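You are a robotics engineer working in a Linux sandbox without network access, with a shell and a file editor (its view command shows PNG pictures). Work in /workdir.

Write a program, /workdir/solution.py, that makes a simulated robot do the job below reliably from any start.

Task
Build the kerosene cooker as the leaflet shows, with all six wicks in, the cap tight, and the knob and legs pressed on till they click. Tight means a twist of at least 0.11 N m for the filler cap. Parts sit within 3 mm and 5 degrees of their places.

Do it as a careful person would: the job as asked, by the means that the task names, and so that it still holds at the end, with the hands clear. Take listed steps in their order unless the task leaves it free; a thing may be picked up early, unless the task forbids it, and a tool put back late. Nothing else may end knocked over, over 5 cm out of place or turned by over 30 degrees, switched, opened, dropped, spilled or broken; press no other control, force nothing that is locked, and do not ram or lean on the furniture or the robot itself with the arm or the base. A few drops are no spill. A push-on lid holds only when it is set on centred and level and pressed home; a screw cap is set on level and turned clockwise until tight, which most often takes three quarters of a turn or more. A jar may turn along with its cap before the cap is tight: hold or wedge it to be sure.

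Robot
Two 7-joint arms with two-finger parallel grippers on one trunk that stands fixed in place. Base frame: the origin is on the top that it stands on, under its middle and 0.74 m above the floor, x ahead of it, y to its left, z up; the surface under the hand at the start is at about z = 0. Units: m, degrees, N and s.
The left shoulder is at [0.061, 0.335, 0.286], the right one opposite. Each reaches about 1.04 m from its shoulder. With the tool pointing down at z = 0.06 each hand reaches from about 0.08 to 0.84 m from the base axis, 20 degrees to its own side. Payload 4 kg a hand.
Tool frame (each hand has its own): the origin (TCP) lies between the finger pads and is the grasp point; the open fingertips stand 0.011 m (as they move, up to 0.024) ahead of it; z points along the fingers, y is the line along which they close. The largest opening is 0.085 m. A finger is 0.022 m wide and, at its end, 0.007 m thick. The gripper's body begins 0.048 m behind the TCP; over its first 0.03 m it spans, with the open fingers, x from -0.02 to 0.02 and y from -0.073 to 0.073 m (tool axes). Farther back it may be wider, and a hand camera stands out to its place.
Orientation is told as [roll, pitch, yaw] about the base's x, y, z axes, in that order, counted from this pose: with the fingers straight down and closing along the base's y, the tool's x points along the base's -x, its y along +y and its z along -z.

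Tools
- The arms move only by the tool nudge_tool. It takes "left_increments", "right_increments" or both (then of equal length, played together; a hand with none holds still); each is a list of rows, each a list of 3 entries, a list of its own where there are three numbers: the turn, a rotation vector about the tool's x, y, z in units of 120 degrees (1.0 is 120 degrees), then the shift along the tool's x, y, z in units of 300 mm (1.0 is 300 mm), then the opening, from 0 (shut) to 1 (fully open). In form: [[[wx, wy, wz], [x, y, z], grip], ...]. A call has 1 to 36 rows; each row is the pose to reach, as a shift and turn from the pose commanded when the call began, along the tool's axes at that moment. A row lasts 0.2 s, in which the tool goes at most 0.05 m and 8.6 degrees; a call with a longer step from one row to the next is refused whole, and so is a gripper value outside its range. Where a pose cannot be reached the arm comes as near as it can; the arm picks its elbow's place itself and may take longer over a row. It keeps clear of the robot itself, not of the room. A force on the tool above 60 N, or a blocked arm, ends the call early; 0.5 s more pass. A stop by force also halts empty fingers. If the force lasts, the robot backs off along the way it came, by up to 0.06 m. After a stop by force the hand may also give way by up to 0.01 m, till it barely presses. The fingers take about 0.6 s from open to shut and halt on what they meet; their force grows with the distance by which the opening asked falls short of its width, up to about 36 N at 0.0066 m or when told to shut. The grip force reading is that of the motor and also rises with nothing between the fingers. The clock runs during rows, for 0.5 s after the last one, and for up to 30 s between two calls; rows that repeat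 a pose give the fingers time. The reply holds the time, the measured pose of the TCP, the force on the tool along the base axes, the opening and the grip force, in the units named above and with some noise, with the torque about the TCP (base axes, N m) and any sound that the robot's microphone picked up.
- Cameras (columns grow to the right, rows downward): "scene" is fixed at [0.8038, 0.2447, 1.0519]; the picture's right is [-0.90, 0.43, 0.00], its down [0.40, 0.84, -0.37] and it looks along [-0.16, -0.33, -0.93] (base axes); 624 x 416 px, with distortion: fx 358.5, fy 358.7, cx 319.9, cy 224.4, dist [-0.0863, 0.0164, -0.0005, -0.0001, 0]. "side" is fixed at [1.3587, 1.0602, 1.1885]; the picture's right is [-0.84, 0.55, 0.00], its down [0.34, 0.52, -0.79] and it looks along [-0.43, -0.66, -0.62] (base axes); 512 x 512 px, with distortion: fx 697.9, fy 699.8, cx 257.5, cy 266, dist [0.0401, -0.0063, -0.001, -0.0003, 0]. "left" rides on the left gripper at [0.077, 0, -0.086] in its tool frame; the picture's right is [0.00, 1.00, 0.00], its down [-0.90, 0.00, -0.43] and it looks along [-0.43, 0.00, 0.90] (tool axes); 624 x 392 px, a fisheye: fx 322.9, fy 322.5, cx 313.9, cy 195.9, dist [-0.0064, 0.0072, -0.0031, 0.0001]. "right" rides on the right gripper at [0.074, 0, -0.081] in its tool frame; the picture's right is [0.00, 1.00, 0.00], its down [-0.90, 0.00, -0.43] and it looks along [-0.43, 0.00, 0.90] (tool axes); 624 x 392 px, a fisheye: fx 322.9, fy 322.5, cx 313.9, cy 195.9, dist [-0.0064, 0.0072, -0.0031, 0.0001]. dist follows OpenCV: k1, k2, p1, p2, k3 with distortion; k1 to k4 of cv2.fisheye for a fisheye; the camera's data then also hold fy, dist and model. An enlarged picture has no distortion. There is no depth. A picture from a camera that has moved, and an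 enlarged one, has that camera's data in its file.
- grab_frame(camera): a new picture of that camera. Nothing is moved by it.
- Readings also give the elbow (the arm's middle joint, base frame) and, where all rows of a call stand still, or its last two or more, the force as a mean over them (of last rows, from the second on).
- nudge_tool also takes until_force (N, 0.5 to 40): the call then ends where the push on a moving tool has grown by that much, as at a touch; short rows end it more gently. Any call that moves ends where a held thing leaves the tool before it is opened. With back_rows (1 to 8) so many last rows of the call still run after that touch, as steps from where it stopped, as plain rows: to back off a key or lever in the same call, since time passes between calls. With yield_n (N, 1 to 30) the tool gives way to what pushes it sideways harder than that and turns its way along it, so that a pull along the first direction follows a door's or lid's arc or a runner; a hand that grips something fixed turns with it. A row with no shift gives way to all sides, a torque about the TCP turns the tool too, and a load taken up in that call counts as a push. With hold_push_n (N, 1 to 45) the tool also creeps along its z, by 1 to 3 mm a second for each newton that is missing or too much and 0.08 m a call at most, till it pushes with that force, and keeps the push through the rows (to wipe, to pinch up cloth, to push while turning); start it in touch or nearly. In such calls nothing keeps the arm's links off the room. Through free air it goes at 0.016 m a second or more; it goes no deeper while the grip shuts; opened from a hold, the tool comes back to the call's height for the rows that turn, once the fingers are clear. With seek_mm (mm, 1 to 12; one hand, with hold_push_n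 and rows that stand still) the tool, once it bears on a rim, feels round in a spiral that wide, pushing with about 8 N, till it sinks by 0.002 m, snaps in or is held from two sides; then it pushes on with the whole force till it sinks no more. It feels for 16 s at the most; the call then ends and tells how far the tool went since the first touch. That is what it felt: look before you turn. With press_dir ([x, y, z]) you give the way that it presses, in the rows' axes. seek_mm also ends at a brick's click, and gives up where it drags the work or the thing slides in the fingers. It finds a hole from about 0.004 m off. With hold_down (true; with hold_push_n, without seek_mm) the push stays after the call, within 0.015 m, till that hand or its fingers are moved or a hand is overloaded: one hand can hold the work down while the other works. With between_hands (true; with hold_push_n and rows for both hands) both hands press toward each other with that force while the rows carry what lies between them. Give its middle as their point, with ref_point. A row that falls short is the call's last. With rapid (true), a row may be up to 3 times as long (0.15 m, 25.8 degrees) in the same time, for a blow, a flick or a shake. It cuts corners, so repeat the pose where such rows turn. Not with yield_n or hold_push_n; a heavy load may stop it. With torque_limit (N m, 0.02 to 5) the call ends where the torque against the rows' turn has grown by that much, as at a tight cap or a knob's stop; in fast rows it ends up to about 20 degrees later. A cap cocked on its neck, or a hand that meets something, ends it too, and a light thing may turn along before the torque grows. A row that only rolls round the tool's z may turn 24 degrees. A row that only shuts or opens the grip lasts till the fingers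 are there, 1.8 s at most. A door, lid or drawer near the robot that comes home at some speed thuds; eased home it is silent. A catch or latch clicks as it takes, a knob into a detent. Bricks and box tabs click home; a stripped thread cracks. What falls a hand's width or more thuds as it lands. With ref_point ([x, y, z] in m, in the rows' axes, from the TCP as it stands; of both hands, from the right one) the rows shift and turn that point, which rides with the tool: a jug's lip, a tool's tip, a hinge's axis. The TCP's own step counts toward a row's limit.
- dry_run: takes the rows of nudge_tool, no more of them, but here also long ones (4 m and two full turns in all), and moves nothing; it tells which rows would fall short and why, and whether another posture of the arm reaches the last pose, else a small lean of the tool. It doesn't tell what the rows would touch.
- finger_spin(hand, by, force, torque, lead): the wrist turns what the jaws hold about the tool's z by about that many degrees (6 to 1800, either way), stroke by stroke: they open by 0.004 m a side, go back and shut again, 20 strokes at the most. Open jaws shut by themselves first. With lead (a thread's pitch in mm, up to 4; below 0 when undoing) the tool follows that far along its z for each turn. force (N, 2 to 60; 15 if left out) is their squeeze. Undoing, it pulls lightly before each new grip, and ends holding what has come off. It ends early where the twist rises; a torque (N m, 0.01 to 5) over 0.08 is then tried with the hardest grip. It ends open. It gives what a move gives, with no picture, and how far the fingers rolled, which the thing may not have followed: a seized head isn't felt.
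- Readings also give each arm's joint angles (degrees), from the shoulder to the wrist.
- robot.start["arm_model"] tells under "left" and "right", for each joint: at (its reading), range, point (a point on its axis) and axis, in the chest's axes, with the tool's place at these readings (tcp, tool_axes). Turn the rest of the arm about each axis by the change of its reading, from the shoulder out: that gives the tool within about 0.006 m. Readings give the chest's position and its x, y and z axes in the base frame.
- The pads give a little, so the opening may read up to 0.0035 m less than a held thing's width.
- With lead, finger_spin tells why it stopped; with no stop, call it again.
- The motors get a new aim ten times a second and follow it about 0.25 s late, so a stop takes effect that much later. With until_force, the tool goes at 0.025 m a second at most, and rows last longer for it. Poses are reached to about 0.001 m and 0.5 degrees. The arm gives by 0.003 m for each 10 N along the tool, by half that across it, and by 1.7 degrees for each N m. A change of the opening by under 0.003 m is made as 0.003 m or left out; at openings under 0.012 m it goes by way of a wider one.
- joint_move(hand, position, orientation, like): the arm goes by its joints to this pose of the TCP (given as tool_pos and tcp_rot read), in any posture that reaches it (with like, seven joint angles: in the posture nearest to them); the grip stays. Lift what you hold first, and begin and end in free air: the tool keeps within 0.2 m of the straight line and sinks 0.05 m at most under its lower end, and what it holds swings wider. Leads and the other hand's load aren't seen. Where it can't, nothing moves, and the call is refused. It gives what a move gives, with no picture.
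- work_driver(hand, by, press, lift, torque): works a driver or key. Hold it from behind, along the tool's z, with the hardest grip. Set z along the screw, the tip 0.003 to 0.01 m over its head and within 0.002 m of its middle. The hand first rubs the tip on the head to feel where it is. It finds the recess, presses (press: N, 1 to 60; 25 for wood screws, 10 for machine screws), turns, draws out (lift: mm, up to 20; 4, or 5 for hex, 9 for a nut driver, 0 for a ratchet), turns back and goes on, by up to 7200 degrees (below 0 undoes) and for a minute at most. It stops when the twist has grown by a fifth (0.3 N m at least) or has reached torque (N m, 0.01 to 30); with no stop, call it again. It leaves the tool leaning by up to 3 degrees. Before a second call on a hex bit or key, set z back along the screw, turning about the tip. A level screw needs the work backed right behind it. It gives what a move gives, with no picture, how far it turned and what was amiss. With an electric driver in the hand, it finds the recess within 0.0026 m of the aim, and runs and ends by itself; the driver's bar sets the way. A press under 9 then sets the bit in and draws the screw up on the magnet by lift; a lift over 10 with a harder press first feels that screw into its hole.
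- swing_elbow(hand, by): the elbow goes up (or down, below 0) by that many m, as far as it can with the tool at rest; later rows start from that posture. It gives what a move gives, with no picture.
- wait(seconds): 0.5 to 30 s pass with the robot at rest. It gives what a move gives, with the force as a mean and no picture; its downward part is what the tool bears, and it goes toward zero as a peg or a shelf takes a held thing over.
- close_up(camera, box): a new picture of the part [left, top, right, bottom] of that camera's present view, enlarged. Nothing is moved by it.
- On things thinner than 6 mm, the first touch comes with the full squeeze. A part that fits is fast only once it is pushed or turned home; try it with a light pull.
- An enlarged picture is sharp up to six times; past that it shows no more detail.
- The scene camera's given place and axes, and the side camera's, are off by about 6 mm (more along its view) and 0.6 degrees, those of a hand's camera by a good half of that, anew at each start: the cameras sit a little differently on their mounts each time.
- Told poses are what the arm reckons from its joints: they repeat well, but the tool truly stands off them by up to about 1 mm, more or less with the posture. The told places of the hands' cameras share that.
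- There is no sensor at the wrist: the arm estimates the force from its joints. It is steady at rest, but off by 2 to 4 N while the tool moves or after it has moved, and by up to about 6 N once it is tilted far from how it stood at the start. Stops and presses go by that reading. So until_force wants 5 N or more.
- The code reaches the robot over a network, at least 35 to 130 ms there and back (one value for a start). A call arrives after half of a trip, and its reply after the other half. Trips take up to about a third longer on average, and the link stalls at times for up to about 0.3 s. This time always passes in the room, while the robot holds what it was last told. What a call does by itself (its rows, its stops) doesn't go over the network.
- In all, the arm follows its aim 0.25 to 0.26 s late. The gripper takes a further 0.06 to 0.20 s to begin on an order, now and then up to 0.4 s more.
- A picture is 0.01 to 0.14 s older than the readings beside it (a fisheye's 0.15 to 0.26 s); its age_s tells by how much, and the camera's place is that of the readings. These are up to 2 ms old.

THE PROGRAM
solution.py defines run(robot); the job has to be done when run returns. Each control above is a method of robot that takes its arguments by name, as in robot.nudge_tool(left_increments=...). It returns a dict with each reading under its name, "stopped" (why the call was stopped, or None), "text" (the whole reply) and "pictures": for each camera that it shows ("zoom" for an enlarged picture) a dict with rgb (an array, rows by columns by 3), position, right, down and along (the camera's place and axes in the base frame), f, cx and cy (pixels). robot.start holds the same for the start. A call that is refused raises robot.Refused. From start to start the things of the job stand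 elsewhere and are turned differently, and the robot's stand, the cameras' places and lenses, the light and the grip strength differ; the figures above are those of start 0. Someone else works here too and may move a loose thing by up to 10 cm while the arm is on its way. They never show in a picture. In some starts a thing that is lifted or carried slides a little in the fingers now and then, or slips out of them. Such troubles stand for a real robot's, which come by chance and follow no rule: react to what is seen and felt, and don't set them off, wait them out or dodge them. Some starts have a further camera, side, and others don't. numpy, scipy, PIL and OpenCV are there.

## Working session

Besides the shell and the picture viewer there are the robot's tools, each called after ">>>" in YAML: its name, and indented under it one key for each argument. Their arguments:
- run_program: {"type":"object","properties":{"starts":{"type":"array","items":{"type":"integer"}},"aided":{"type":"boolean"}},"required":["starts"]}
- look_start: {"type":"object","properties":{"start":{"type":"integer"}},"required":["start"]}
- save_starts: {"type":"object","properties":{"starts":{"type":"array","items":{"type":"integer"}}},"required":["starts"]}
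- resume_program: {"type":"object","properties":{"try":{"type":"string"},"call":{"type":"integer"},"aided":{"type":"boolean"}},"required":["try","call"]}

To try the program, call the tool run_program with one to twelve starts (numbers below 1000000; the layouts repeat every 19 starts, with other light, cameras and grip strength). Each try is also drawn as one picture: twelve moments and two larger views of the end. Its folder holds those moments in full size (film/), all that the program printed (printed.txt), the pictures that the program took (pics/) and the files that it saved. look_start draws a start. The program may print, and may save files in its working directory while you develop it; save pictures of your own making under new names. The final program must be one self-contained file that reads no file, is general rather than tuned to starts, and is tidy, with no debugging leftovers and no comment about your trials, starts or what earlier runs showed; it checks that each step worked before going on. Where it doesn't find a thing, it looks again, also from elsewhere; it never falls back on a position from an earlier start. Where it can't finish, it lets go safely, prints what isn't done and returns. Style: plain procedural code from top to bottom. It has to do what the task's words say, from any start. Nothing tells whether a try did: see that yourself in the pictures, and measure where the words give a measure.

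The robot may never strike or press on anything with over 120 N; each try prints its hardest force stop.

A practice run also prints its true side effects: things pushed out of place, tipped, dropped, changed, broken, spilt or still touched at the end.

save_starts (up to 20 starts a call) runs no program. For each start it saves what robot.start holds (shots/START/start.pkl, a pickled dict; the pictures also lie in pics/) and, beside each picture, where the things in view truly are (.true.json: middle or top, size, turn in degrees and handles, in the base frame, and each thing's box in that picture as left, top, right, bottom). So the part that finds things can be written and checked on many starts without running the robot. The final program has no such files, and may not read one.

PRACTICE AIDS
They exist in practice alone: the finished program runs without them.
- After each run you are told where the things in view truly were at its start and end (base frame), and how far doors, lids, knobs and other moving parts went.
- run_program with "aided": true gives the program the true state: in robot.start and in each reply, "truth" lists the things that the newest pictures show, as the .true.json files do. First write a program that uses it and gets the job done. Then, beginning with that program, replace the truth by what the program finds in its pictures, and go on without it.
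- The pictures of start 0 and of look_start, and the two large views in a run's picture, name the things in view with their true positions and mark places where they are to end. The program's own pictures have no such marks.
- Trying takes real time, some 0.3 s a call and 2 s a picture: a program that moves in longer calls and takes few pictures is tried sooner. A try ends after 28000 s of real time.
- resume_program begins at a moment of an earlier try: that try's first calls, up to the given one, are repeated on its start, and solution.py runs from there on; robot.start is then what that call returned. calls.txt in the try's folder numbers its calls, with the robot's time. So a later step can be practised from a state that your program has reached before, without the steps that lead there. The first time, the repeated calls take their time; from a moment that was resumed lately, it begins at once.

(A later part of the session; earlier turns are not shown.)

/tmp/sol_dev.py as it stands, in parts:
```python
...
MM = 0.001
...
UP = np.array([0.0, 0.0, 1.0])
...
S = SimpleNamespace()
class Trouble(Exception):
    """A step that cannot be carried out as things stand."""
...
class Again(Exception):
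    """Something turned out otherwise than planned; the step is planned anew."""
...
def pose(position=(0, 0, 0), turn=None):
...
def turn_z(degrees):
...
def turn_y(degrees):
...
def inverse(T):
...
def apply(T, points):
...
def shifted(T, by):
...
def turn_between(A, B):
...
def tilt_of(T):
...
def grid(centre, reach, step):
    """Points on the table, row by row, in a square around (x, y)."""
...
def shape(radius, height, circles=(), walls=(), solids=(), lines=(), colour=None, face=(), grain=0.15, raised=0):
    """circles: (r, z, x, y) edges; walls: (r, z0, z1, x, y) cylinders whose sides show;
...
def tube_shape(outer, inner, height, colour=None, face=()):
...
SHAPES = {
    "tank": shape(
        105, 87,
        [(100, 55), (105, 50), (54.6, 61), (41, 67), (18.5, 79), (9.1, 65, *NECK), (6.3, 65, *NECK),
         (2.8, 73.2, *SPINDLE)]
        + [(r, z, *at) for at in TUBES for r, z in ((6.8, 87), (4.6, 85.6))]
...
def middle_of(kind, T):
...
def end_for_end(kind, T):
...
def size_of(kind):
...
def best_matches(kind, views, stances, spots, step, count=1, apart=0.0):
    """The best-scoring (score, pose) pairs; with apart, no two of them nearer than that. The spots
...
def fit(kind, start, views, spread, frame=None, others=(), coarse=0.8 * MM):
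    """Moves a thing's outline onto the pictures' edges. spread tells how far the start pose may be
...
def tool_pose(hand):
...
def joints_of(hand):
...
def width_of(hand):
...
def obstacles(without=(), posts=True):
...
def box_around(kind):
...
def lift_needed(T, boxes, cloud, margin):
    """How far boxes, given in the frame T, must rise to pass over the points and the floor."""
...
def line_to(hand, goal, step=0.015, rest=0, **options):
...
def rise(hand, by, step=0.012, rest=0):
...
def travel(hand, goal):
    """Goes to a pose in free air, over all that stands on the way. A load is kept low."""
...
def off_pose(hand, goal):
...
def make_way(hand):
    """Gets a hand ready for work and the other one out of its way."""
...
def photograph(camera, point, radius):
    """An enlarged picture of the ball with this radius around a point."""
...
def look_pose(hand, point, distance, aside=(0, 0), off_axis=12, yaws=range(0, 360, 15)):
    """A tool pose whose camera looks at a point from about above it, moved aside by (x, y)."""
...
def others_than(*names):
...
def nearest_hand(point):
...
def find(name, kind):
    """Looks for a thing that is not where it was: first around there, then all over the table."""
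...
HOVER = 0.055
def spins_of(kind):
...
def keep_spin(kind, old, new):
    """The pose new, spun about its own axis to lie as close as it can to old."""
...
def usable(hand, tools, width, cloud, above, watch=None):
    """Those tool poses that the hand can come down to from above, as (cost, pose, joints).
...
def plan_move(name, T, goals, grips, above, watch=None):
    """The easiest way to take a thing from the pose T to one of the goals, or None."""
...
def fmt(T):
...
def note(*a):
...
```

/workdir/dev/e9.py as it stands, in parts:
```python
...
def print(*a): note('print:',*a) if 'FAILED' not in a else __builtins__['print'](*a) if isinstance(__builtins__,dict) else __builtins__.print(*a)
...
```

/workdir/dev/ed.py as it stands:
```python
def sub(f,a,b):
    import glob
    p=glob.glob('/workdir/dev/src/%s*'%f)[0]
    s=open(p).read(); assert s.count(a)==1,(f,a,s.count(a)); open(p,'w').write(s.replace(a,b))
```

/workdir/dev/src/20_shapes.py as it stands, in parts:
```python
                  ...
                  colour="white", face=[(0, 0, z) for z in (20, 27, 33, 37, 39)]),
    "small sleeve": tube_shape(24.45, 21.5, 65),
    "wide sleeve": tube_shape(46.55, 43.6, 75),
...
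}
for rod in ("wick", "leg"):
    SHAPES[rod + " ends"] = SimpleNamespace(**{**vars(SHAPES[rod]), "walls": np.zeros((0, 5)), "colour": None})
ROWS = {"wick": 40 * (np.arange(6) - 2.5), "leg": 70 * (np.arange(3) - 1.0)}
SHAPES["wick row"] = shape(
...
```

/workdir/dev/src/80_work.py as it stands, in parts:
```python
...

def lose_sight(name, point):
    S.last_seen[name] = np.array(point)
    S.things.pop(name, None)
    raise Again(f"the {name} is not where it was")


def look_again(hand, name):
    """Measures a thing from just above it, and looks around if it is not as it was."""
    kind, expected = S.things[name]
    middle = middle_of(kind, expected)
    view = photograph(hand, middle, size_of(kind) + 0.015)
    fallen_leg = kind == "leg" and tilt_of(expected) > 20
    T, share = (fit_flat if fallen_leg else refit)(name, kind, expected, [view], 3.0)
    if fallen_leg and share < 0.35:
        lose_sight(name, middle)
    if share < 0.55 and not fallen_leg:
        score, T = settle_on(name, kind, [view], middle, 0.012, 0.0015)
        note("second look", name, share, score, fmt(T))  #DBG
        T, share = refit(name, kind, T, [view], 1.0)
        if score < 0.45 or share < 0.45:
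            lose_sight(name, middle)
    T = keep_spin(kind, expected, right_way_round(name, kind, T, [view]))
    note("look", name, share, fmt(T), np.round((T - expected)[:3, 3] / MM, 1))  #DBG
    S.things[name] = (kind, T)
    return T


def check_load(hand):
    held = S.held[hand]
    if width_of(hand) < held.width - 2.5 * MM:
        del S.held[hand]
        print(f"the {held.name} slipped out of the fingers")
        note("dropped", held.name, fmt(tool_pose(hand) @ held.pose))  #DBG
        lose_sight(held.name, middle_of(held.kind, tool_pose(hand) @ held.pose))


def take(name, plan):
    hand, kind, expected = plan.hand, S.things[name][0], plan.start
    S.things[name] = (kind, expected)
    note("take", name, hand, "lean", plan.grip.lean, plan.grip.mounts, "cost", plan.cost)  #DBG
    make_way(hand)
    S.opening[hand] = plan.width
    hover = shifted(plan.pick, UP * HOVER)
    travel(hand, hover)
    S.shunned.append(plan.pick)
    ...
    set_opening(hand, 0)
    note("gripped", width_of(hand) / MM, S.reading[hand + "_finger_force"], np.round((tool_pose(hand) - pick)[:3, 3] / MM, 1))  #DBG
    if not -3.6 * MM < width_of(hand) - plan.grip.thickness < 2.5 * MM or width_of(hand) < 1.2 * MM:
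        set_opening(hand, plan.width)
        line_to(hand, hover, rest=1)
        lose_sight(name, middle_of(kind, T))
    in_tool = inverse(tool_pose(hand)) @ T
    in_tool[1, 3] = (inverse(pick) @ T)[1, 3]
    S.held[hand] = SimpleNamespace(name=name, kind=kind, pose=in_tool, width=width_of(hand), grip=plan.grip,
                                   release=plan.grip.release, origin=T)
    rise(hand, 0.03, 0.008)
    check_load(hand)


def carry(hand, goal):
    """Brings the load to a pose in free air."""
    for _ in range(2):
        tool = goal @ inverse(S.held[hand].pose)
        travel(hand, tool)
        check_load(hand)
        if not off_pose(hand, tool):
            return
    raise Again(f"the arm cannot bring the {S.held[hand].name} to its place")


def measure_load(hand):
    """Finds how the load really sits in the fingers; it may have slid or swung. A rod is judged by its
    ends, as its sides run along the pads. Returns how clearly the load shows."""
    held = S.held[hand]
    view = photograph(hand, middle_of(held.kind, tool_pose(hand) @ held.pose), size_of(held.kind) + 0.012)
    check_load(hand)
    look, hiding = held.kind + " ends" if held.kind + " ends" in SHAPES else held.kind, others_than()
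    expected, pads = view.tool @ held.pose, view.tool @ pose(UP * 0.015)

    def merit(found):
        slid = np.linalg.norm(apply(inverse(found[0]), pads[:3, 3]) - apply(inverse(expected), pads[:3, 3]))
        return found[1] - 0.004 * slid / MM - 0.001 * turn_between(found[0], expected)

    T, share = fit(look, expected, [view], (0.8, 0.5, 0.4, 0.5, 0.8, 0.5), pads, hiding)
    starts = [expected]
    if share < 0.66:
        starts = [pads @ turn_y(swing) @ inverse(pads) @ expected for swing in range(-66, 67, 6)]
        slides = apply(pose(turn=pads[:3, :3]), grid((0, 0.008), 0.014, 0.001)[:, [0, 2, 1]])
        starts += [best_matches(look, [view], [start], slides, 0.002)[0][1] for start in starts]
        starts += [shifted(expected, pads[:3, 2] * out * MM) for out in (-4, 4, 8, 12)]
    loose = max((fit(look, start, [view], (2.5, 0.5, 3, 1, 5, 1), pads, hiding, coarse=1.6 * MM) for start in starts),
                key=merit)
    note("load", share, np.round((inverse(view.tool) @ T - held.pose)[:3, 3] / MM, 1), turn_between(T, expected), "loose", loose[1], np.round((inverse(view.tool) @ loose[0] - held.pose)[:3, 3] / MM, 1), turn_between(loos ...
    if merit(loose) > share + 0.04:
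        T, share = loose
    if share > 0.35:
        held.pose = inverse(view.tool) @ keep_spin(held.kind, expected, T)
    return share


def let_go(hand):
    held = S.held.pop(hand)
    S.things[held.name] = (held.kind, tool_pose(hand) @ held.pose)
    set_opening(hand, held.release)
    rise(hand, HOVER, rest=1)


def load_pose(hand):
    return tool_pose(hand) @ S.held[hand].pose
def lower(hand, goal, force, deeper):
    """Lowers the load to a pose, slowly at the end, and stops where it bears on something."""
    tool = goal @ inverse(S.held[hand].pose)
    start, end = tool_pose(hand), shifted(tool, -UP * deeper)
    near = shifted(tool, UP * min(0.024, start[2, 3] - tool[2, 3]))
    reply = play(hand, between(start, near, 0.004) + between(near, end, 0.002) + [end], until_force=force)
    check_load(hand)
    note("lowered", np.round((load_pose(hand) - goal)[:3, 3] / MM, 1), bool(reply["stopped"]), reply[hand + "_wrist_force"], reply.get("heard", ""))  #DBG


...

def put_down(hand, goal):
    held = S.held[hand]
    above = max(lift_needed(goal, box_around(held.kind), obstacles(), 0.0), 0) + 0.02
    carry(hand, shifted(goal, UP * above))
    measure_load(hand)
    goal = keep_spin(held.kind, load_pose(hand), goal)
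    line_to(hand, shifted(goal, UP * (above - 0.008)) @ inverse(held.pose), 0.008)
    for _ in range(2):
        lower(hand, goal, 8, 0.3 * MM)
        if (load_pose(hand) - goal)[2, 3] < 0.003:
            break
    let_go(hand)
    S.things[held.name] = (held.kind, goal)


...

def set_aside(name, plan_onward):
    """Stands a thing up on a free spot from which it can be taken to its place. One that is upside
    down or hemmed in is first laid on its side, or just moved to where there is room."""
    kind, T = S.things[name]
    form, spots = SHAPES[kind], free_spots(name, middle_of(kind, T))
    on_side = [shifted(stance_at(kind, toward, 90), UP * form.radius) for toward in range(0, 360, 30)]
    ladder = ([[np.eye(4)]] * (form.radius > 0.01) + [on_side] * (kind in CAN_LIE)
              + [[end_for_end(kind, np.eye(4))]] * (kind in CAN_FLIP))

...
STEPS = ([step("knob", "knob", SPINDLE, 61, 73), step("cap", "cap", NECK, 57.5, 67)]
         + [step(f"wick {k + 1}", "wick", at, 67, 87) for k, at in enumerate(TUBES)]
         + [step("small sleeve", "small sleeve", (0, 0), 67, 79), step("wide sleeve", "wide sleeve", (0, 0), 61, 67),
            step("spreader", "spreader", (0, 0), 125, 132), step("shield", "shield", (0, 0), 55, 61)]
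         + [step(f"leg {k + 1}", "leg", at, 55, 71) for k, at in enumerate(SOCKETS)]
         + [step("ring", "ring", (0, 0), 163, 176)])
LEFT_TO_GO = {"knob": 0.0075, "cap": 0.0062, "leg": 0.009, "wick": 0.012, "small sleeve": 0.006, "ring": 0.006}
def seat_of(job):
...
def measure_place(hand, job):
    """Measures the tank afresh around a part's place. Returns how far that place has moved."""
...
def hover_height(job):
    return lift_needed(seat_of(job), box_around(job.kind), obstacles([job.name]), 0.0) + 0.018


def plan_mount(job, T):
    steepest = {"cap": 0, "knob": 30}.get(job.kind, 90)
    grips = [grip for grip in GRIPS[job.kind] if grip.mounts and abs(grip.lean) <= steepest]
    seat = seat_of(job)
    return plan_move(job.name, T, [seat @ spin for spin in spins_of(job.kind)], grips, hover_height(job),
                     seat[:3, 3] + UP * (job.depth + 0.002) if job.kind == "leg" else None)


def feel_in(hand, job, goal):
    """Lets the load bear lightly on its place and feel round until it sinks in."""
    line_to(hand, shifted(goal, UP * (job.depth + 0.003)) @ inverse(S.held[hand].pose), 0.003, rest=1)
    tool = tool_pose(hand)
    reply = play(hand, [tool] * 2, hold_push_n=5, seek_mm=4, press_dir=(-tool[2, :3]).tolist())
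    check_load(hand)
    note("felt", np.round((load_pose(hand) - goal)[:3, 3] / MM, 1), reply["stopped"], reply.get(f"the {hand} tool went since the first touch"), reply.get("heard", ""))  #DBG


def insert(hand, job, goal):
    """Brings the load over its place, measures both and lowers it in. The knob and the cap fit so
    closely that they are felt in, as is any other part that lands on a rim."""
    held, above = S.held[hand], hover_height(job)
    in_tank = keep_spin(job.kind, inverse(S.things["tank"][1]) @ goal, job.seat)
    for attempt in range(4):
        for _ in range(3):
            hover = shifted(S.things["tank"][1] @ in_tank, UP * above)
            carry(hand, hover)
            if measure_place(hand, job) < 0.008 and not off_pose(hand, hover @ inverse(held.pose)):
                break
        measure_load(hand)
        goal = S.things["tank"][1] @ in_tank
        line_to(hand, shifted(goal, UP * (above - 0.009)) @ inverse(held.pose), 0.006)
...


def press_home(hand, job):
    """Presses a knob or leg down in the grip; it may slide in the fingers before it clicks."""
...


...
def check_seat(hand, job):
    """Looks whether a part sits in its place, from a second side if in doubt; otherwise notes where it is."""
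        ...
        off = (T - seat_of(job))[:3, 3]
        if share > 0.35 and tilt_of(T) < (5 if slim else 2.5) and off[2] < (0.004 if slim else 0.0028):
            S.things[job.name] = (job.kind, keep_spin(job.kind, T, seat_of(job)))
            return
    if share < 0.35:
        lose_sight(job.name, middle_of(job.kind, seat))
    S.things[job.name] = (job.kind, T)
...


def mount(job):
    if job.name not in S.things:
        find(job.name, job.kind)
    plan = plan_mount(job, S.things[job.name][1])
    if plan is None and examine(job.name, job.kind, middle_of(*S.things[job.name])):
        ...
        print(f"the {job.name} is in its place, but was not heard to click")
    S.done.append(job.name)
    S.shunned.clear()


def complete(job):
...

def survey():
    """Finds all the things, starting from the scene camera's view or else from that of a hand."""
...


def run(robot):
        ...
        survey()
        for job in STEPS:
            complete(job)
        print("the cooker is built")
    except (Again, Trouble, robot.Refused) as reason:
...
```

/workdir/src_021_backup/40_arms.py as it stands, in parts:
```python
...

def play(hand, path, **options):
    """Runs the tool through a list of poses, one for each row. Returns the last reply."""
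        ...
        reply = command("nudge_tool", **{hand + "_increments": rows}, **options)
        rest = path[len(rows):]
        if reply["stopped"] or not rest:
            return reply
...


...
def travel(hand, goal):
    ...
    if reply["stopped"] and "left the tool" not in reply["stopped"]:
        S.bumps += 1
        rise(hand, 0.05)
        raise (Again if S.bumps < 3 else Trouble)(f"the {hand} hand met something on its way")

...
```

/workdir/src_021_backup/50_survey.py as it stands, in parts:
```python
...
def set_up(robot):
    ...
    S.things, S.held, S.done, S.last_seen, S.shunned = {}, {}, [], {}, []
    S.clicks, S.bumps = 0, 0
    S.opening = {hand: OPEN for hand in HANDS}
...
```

View /tmp/a.png

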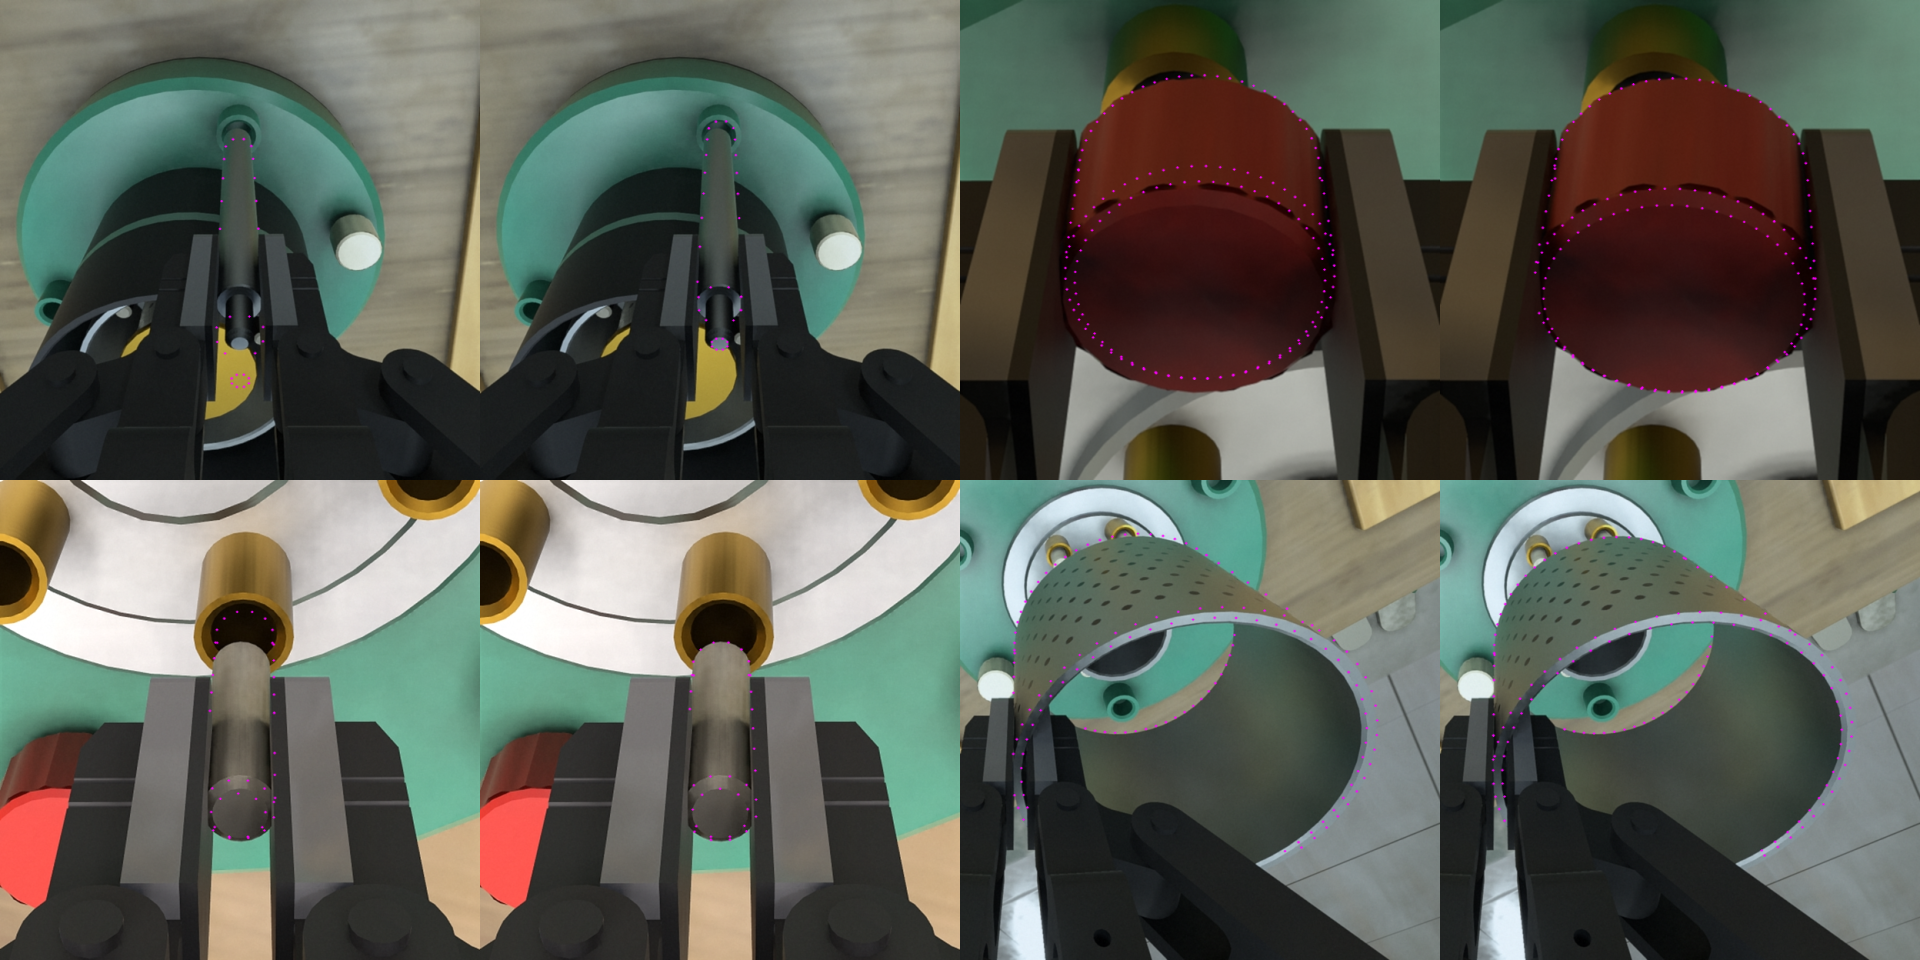

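```bash
cd /workdir/dev; cat > /tmp/p.py <<'E'
from ed import sub
sub('20','''for rod in ("wick", "leg"):
    SHAPES[rod + " ends"] = SimpleNamespace(**{**vars(SHAPES[rod]), "walls": np.zeros((0, 5)), "colour": None})
''','')
sub('20','''    "small sleeve": tube_shape(24.45''','''    "wick ends": shape(4, 40, [(2.93, 40), (3.92, 38.9), (3.92, 0.8)], solids=[(0, 3.9, 0.8, 39)]),
    "small sleeve": tube_shape(24.45''')
s=open('src/80_work.py').read()
a=s.index('def measure_load'); b=s.index('def let_go')
new='''def measure_load(hand):
    """Finds how the load really sits in the fingers; it may have slid or swung. A wick is judged by its
    ends, as its sides run along the pads. Returns how clearly the load shows."""
    held = S.held[hand]
    view = photograph(hand, middle_of(held.kind, tool_pose(hand) @ held.pose), size_of(held.kind) + 0.012)
    check_load(hand)
    look, hiding = "wick ends" if held.kind == "wick" else held.kind, others_than()
    expected, pads = view.tool @ held.pose, view.tool @ pose(UP * 0.015)

    def slipped(T, swing, aside=0, out=0):
        return pads @ pose((aside * MM, 0, out * MM)) @ turn_y(swing) @ inverse(pads) @ T

    def merit(found):
        slid = np.linalg.norm(apply(inverse(found[0]), pads[:3, 3]) - apply(inverse(expected), pads[:3, 3]))
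        return found[1] - 0.004 * slid / MM - 0.001 * turn_between(found[0], expected)

    def best_fit(starts, spread, coarse):
        return max((fit(look, start, [view], spread, pads, hiding, coarse * MM) for start in starts), key=merit)

    T, share = best_fit([expected], (0.8, 0.5, 0.4, 0.5, 0.8, 0.5), 0.8)
    loose = best_fit([expected], (2.5, 0.5, 3, 1, 5, 1), 1.6)
    if min(share, loose[1]) < 0.62:
        swung = [slipped(expected, swing) for swing in range(-66, 67, 6)]
        slides = grid((0, 0.008), 0.014, 0.001)[:, [0, 2, 1]] @ pads[:3, :3].T
        slid = [best_matches(look, [view], [start], slides, 0.002)[0][1] for start in swung]
        loose = best_fit(swung + slid + [slipped(expected, 0, 0, out) for out in (-4, 4, 8, 12)],
                         (2.5, 0.5, 3, 1, 5, 1), 1.6)
        loose = best_fit([slipped(loose[0], *(2 * np.array(way) - 2)) for way in np.ndindex(3, 3, 3)],
                         (1.5, 0.5, 1.5, 1, 2, 1), 0.8)
    note("load", share, np.round((inverse(view.tool) @ T - held.pose)[:3, 3] / MM, 1), turn_between(T, expected), "loose", loose[1], np.round((inverse(view.tool) @ loose[0] - held.pose)[:3, 3] / MM, 1), turn_between(loose[0], expected))  #DBG
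    if merit(loose) > share + 0.03:
        T, share = loose
    if share > 0.35:
        held.pose = inverse(view.tool) @ keep_spin(held.kind, expected, T)
    return share


'''
open('src/80_work.py','w').write(s[:a]+new+s[b:])
E
PYTHONPATH=. python3 /tmp/p.py; time python3 t54.py ''
```

```text
cap_020_start14_38               0.75 [ 3.3  0.2 -4.9] 5.7 7.9s
cap_021_start28_28               0.80 [-0.5  0.3 -2.7] 0.6 0.4s
knob_021_start21_31              0.72 [0.7 0.2 2. ] 1.6 0.4s
leg_020_start4_189               0.48 [ -5.1   0.3 -22.3] 12.0 5.5s
leg_020_start8_79                0.56 [ 1.6 -0.1 -2.7] 0.1 3.4s
leg_020_start8_88                0.85 [ 2.3 -0.5  1.1] 1.1 3.7s
leg_021_start19_95               0.84 [ 0.7 -0.5 10.3] 0.4 4.9s
shield_020_start4_172            0.79 [ 2.7 -0.1 -0.1] 1.7 0.1s
shield_021_start20_59            0.85 [-1.6 -1.6  0.3] 0.9 3.3s
small-sleeve_021_start21_77      0.66 [3.1 0.1 2.2] 3.6 0.2s
wick_020_start12_30              0.74 [-4.2 -0.5 -1.5] 7.9 4.6s
wick_020_start14_50              0.60 [ 0.7 -0.1 -1.4] 0.6 4.8s
wick_021_start19_37              0.59 [ 0.3  0.  -0.4] 0.6 4.6s
wick_021_start20_43              0.75 [-1.7 -0.   1.5] 0.9 0.3s
wick_021_start21_50              0.75 [-8.6  0.1 -2.9] 17.1 4.4s
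wick_021_start21_52              0.77 [-9.1 -0.1 -3.2] 16.8 5.0s
wide-sleeve_021_start19_53       0.79 [-55.1   3.4  -9.9] 45.9 5.3s
wide-sleeve_021_start19_55       0.82 [-69.4   3.1 -28.9] 63.6 5.8s
wide-sleeve_021_start19_74       0.50 [-1.4 -0.1  1.3] 0.3 4.6s
wide-sleeve_021_start22_51       0.80 [ 2.   0.3 -0. ] 0.1 0.2s
272
real	3m23.235s
user	3m19.165s
sys	0m3.956s
```

```bash
cd /workdir/dev; cat > /tmp/p.py <<'E'
from ed import sub
sub('40','''        rest = path[len(rows):]
''','''        if hand in S.held and S.opening[hand] == 0:
            check_load(hand)
        rest = path[len(rows):]
''')
sub('40','''def play(hand, path''','''def lose_sight(name, point):
    S.last_seen[name] = np.array(point)
    S.things.pop(name, None)
    raise Again(f"the {name} is not where it was")


def check_load(hand):
    held = S.held[hand]
    if width_of(hand) < held.width - 2.5 * MM:
        del S.held[hand]
        middle = middle_of(held.kind, tool_pose(hand) @ held.pose)
        S.upset |= np.linalg.norm((middle - S.things["tank"][1][:3, 3])[:2]) < 0.14 + size_of(held.kind)
        print(f"the {held.name} slipped out of the fingers")
        note("dropped", held.name, fmt(tool_pose(hand) @ held.pose))  #DBG
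        lose_sight(held.name, middle)


def play(hand, path''')
sub('40','''        S.bumps += 1
''','''        S.bumps, S.upset = S.bumps + 1, True
''')
sub('50','''    S.clicks, S.bumps = 0, 0''','''    S.clicks, S.bumps, S.upset = 0, 0, False''')
s=open('src/80_work.py').read()
def cut(a,b,new=''):
    global s
    i=s.index(a); j=s.index(b,i); s=s[:i]+new+s[j:]
cut('def lose_sight','def look_again')
cut('def check_load','def take(')
cut('def put_down','def set_aside','''def has_shifted(held):
    """Whether the load sits so differently in the fingers that its way must be planned anew."""
    return np.linalg.norm((held.pose - held.planned)[:3, 3]) > 0.005 or turn_between(held.pose, held.planned) > 6


def handiest(hand, goals, above, watch=None):
    """Of several poses for the load, the one that the hand can best bring it to as it now sits."""
    held, now = S.held[hand], joints_of(hand)
    options = usable(hand, [goal @ inverse(held.pose) for goal in goals], held.release, obstacles(), above, watch)
    if not options:
        raise Again(f"the {held.name} cannot be set down as it sits in the fingers")
    held.planned = held.pose
    return min(options, key=lambda option: option[0] + np.abs(option[2] - now).max() / 200)[1] @ held.pose


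def put_down(hand, goal):
    held = S.held[hand]
    middle = pose(middle_of(held.kind, goal))
    above = max(lift_needed(goal, box_around(held.kind), obstacles(), 0.0), 0) + 0.02
    for _ in range(3):
        if has_shifted(held):
            goal = handiest(hand, [middle @ turn_z(a) @ inverse(middle) @ goal for a in range(0, 360, 15)], above)
        carry(hand, shifted(goal, UP * above))
        measure_load(hand)
        if not has_shifted(held):
            break
    goal = keep_spin(held.kind, load_pose(hand), goal)
    line_to(hand, shifted(goal, UP * (above - 0.008)) @ inverse(held.pose), 0.008)
    for _ in range(2):
        lower(hand, goal, 8, 0.3 * MM)
        if (load_pose(hand) - goal)[2, 3] < 0.003:
            break
    let_go(hand)
    S.things[held.name] = (held.kind, goal)


def put_back_loads():
    """Frees the hands by setting what they hold down where it was taken from, if need be just as it hangs."""
    for hand, held in list(S.held.items()):
        with suppress(Again, Trouble, S.robot.Refused):
            put_down(hand, held.origin)
        with suppress(Again, Trouble, S.robot.Refused):
            if hand in S.held:
                travel(hand, shifted(held.pick, UP * HOVER))
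        with suppress(Again):
            if hand in S.held:
                line_to(hand, shifted(tool_pose(hand), -UP * (tool_pose(hand) - held.pick)[2, 3]), until_force=8)
                let_go(hand)


''')
cut('def insert(','def press_home','''def line_up(hand, job, goal, above):
    """Brings the load over its place and measures both, till neither has moved much. Returns the place."""
    held, moved = S.held[hand], 0
    for _ in range(5):
        if has_shifted(held) or moved > 0.02:
            goal = handiest(hand, [seat_of(job) @ spin for spin in spins_of(job.kind)], above, mouth_of(job))
        hover = shifted(keep_spin(job.kind, goal, seat_of(job)), UP * above)
        carry(hand, hover)
        moved = measure_place(hand, job)
        if moved < 0.008 and not off_pose(hand, hover @ inverse(held.pose)):
            if measure_load(hand) < 0.35:
                break
            if not has_shifted(held):
                return keep_spin(job.kind, goal, seat_of(job))
    raise Again(f"the {job.name} cannot be lined up with its place")


def insert(hand, job, goal):
    """Lowers the load into its place. The knob and the cap fit so closely that they are felt in, as is
    any other part that lands on a rim."""
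    held, above = S.held[hand], hover_height(job)
    for attempt in range(4):
        goal = line_up(hand, job, goal, above)
        line_to(hand, shifted(goal, UP * (above - 0.009)) @ inverse(held.pose), 0.006)
        if job.kind in ("knob", "cap") or attempt % 2:
            if above > job.depth + 0.02:
                lower(hand, shifted(goal, UP * (job.depth + 0.006)), 10, 0)
            if (load_pose(hand) - goal)[2, 3] < job.depth + 0.011:
                feel_in(hand, job, goal)
        else:
            lower(hand, goal, 10, 1.5 * MM)
        off = (load_pose(hand) - goal)[:3, 3]
        if off[2] < LEFT_TO_GO.get(job.kind, 0.0035) and np.linalg.norm(off[:2]) < 0.01:
            return
        S.upset = True
        rise(hand, above - off[2], 0.006, rest=1)
    raise Again(f"the {job.name} does not go into its place")


''')
cut('def mount(job)','    plan = plan_mount(job, S.things[job.name][1])','''def review():
    """After a mishap at the tank, looks whether the loose parts on it still sit in their places."""
    tank = S.things["tank"][1][:3, 3]
    hand = nearest_hand(tank)
    for job in STEPS:
        covered = job.name == "small sleeve" and "spreader" in S.done
        if job.name in S.done and SHAPES[job.kind].radius > 0.015 and not covered:
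            make_way(hand)
            travel(hand, look_pose(hand, tank + UP * 0.12, 0.25))
            measure_place(hand, job)
            S.done.remove(job.name)
            check_seat(hand, job)
            S.done.append(job.name)
    S.upset = False


def in_place(job):
    """Whether a loose part, such as one that has slipped, has come to rest just where it belongs."""
    T = S.things[job.name][1]
    seat = keep_spin(job.kind, T, seat_of(job))
    ends = (T, end_for_end("wick", T)) if job.kind == "wick" else (T,)
    return (job.kind not in ("cap", "knob", "leg")
            and np.linalg.norm(middle_of(job.kind, T) - middle_of(job.kind, seat)) < 0.0025
            and any((turn_between(end, seat) if job.kind == "ring" else tilt_of(end)) < 3 for end in ends))


def mount(job):
    if job.name not in S.things:
        find(job.name, job.kind)
    if S.upset:
        review()
    if in_place(job):
        S.things[job.name] = (job.kind, seat_of(job))
        return
''')
cut('''    S.done.append(job.name)
    S.shunned.clear()''','def survey()','''

def build():
    """Takes the steps in their order; one that goes wrong is planned anew from what is seen then."""
    tries = dict.fromkeys((job.name for job in STEPS), 0)
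    while len(S.done) < len(STEPS):
        job = next(job for job in STEPS if job.name not in S.done)
        tries[job.name] += 1
        if tries[job.name] > 10:
            raise Trouble(f"the {job.name} could not be fitted")
        try:
            mount(job)
            S.done.append(job.name)
            S.shunned.clear()
        except (Again, S.robot.Refused) as reason:
            print(reason)
            note("again:", reason)  #DBG
            put_back_loads()


''')
open('src/80_work.py','w').write(s)
sub('80','''        for job in STEPS:
            complete(job)
''','''        build()
''')
sub('80','''pose=in_tool, width=width_of(hand), grip=plan.grip,
                                   release=plan.grip.release, origin=T)
    rise(hand, 0.03, 0.008)
    check_load(hand)
''','''pose=in_tool, planned=in_tool, width=width_of(hand),
                                   grip=plan.grip, release=plan.grip.release, origin=T, pick=pick)
    rise(hand, 0.03, 0.008)
''')
sub('80','''        travel(hand, tool)
        check_load(hand)
''','''        travel(hand, tool)
''')
sub('80','''[end], until_force=force)
    check_load(hand)
''','''[end], until_force=force)
''')
sub('80','''press_dir=(-tool[2, :3]).tolist())
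    check_load(hand)
''','''press_dir=(-tool[2, :3]).tolist())
''')
sub('80','''    return lift_needed(seat_of(job), box_around(job.kind), obstacles([job.name]), 0.0) + 0.018
''','''    return max(lift_needed(seat_of(job), box_around(job.kind), obstacles([job.name]), 0.0), job.depth) + 0.018


def mouth_of(job):
    """The mouth of a leg's socket, which the shield may hide from the hand's camera."""
    return seat_of(job)[:3, 3] + UP * (job.depth + 0.002) if job.kind == "leg" else None
''')
sub('80','''    seat = seat_of(job)
    return plan_move(job.name, T, [seat @ spin for spin in spins_of(job.kind)], grips, hover_height(job),
                     seat[:3, 3] + UP * (job.depth + 0.002) if job.kind == "leg" else None)
''','''    goals = [seat_of(job) @ spin for spin in spins_of(job.kind)]
    return plan_move(job.name, T, goals, grips, hover_height(job), mouth_of(job))
''')
sub('80','''        if share > 0.35 and tilt_of(T)''','''        if share > 0.45 and tilt_of(T)''')
sub('80','''    if share < 0.35:
        lose_sight(job.name, middle_of(job.kind, seat))''','''    if share < 0.45:
        lose_sight(job.name, middle_of(job.kind, seat))''')
E
PYTHONPATH=. python3 /tmp/p.py; sed -n '/^def review/,/^def survey/p' src/80_work.py; python3 build.py; cd ..; grep -h "seat wick" runs/02[01]_*/notes.txt | awk '{print $8}' | sort -n | head -8 | tr '\n' ' '
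```

```text
def review():
    """After a mishap at the tank, looks whether the loose parts on it still sit in their places."""
    tank = S.things["tank"][1][:3, 3]
    hand = nearest_hand(tank)
    for job in STEPS:
        covered = job.name == "small sleeve" and "spreader" in S.done
        if job.name in S.done and SHAPES[job.kind].radius > 0.015 and not covered:
            make_way(hand)
            travel(hand, look_pose(hand, tank + UP * 0.12, 0.25))
            measure_place(hand, job)
            S.done.remove(job.name)
            check_seat(hand, job)
            S.done.append(job.name)
    S.upset = False


def in_place(job):
    """Whether a loose part, such as one that has slipped, has come to rest just where it belongs."""
    T = S.things[job.name][1]
    seat = keep_spin(job.kind, T, seat_of(job))
    ends = (T, end_for_end("wick", T)) if job.kind == "wick" else (T,)
    return (job.kind not in ("cap", "knob", "leg")
            and np.linalg.norm(middle_of(job.kind, T) - middle_of(job.kind, seat)) < 0.0025
            and any((turn_between(end, seat) if job.kind == "ring" else tilt_of(end)) < 3 for end in ends))


def mount(job):
    if job.name not in S.things:
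        find(job.name, job.kind)
    if S.upset:
        review()
    if in_place(job):
        S.things[job.name] = (job.kind, seat_of(job))
        return
    plan = plan_mount(job, S.things[job.name][1])
    if plan is None and examine(job.name, job.kind, middle_of(*S.things[job.name])):
        plan = plan_mount(job, S.things[job.name][1])
    if plan is None:
        set_aside(job.name, lambda T: plan_mount(job, T))
        raise Again(f"the {job.name} has been set down for a new grip")
    hand = plan.hand
    take(job.name, plan)
    clicks = S.clicks
    insert(hand, job, plan.goal)
    if job.kind == "cap":
        screw_on(hand, job)
    if job.kind in ("knob", "leg") and S.clicks == clicks:
        press_home(hand, job)
    let_go(hand)
    if job.kind in ("knob", "leg") and S.clicks == clicks:
        hand = push_on(job)
    measure_seated(hand, job) if job.kind in ("knob", "leg", "cap") else 0  #DBG
    if job.kind == "cap" or job.kind in ("knob", "leg") and S.clicks > clicks:
        S.things[job.name] = (job.kind, seat_of(job))
    else:
        check_seat(hand, job)
    if job.kind in ("knob", "leg") and S.clicks == clicks:
        print(f"the {job.name} is in its place, but was not heard to click")


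def build():
    """Takes the steps in their order; one that goes wrong is planned anew from what is seen then."""
    tries = dict.fromkeys((job.name for job in STEPS), 0)
    while len(S.done) < len(STEPS):
        job = next(job for job in STEPS if job.name not in S.done)
        tries[job.name] += 1
        if tries[job.name] > 10:
            raise Trouble(f"the {job.name} could not be fitted")
        try:
            mount(job)
            S.done.append(job.name)
            S.shunned.clear()
        except (Again, S.robot.Refused) as reason:
            print(reason)
            note("again:", reason)  #DBG
            put_back_loads()


def survey():
0.353 0.512 0.533 0.541 0.56 0.564 0.565 0.573 
```

```bash
cd /workdir/dev; cat > /tmp/p.py <<'E'
from ed import sub
sub('80','job.depth + 0.011','job.depth + 0.013')
E
PYTHONPATH=. python3 /tmp/p.py; python3 build.py; python3 -m pyflakes ../solution.py 2>&1 | head
```

```text
python3.13: No module named pyflakes
```

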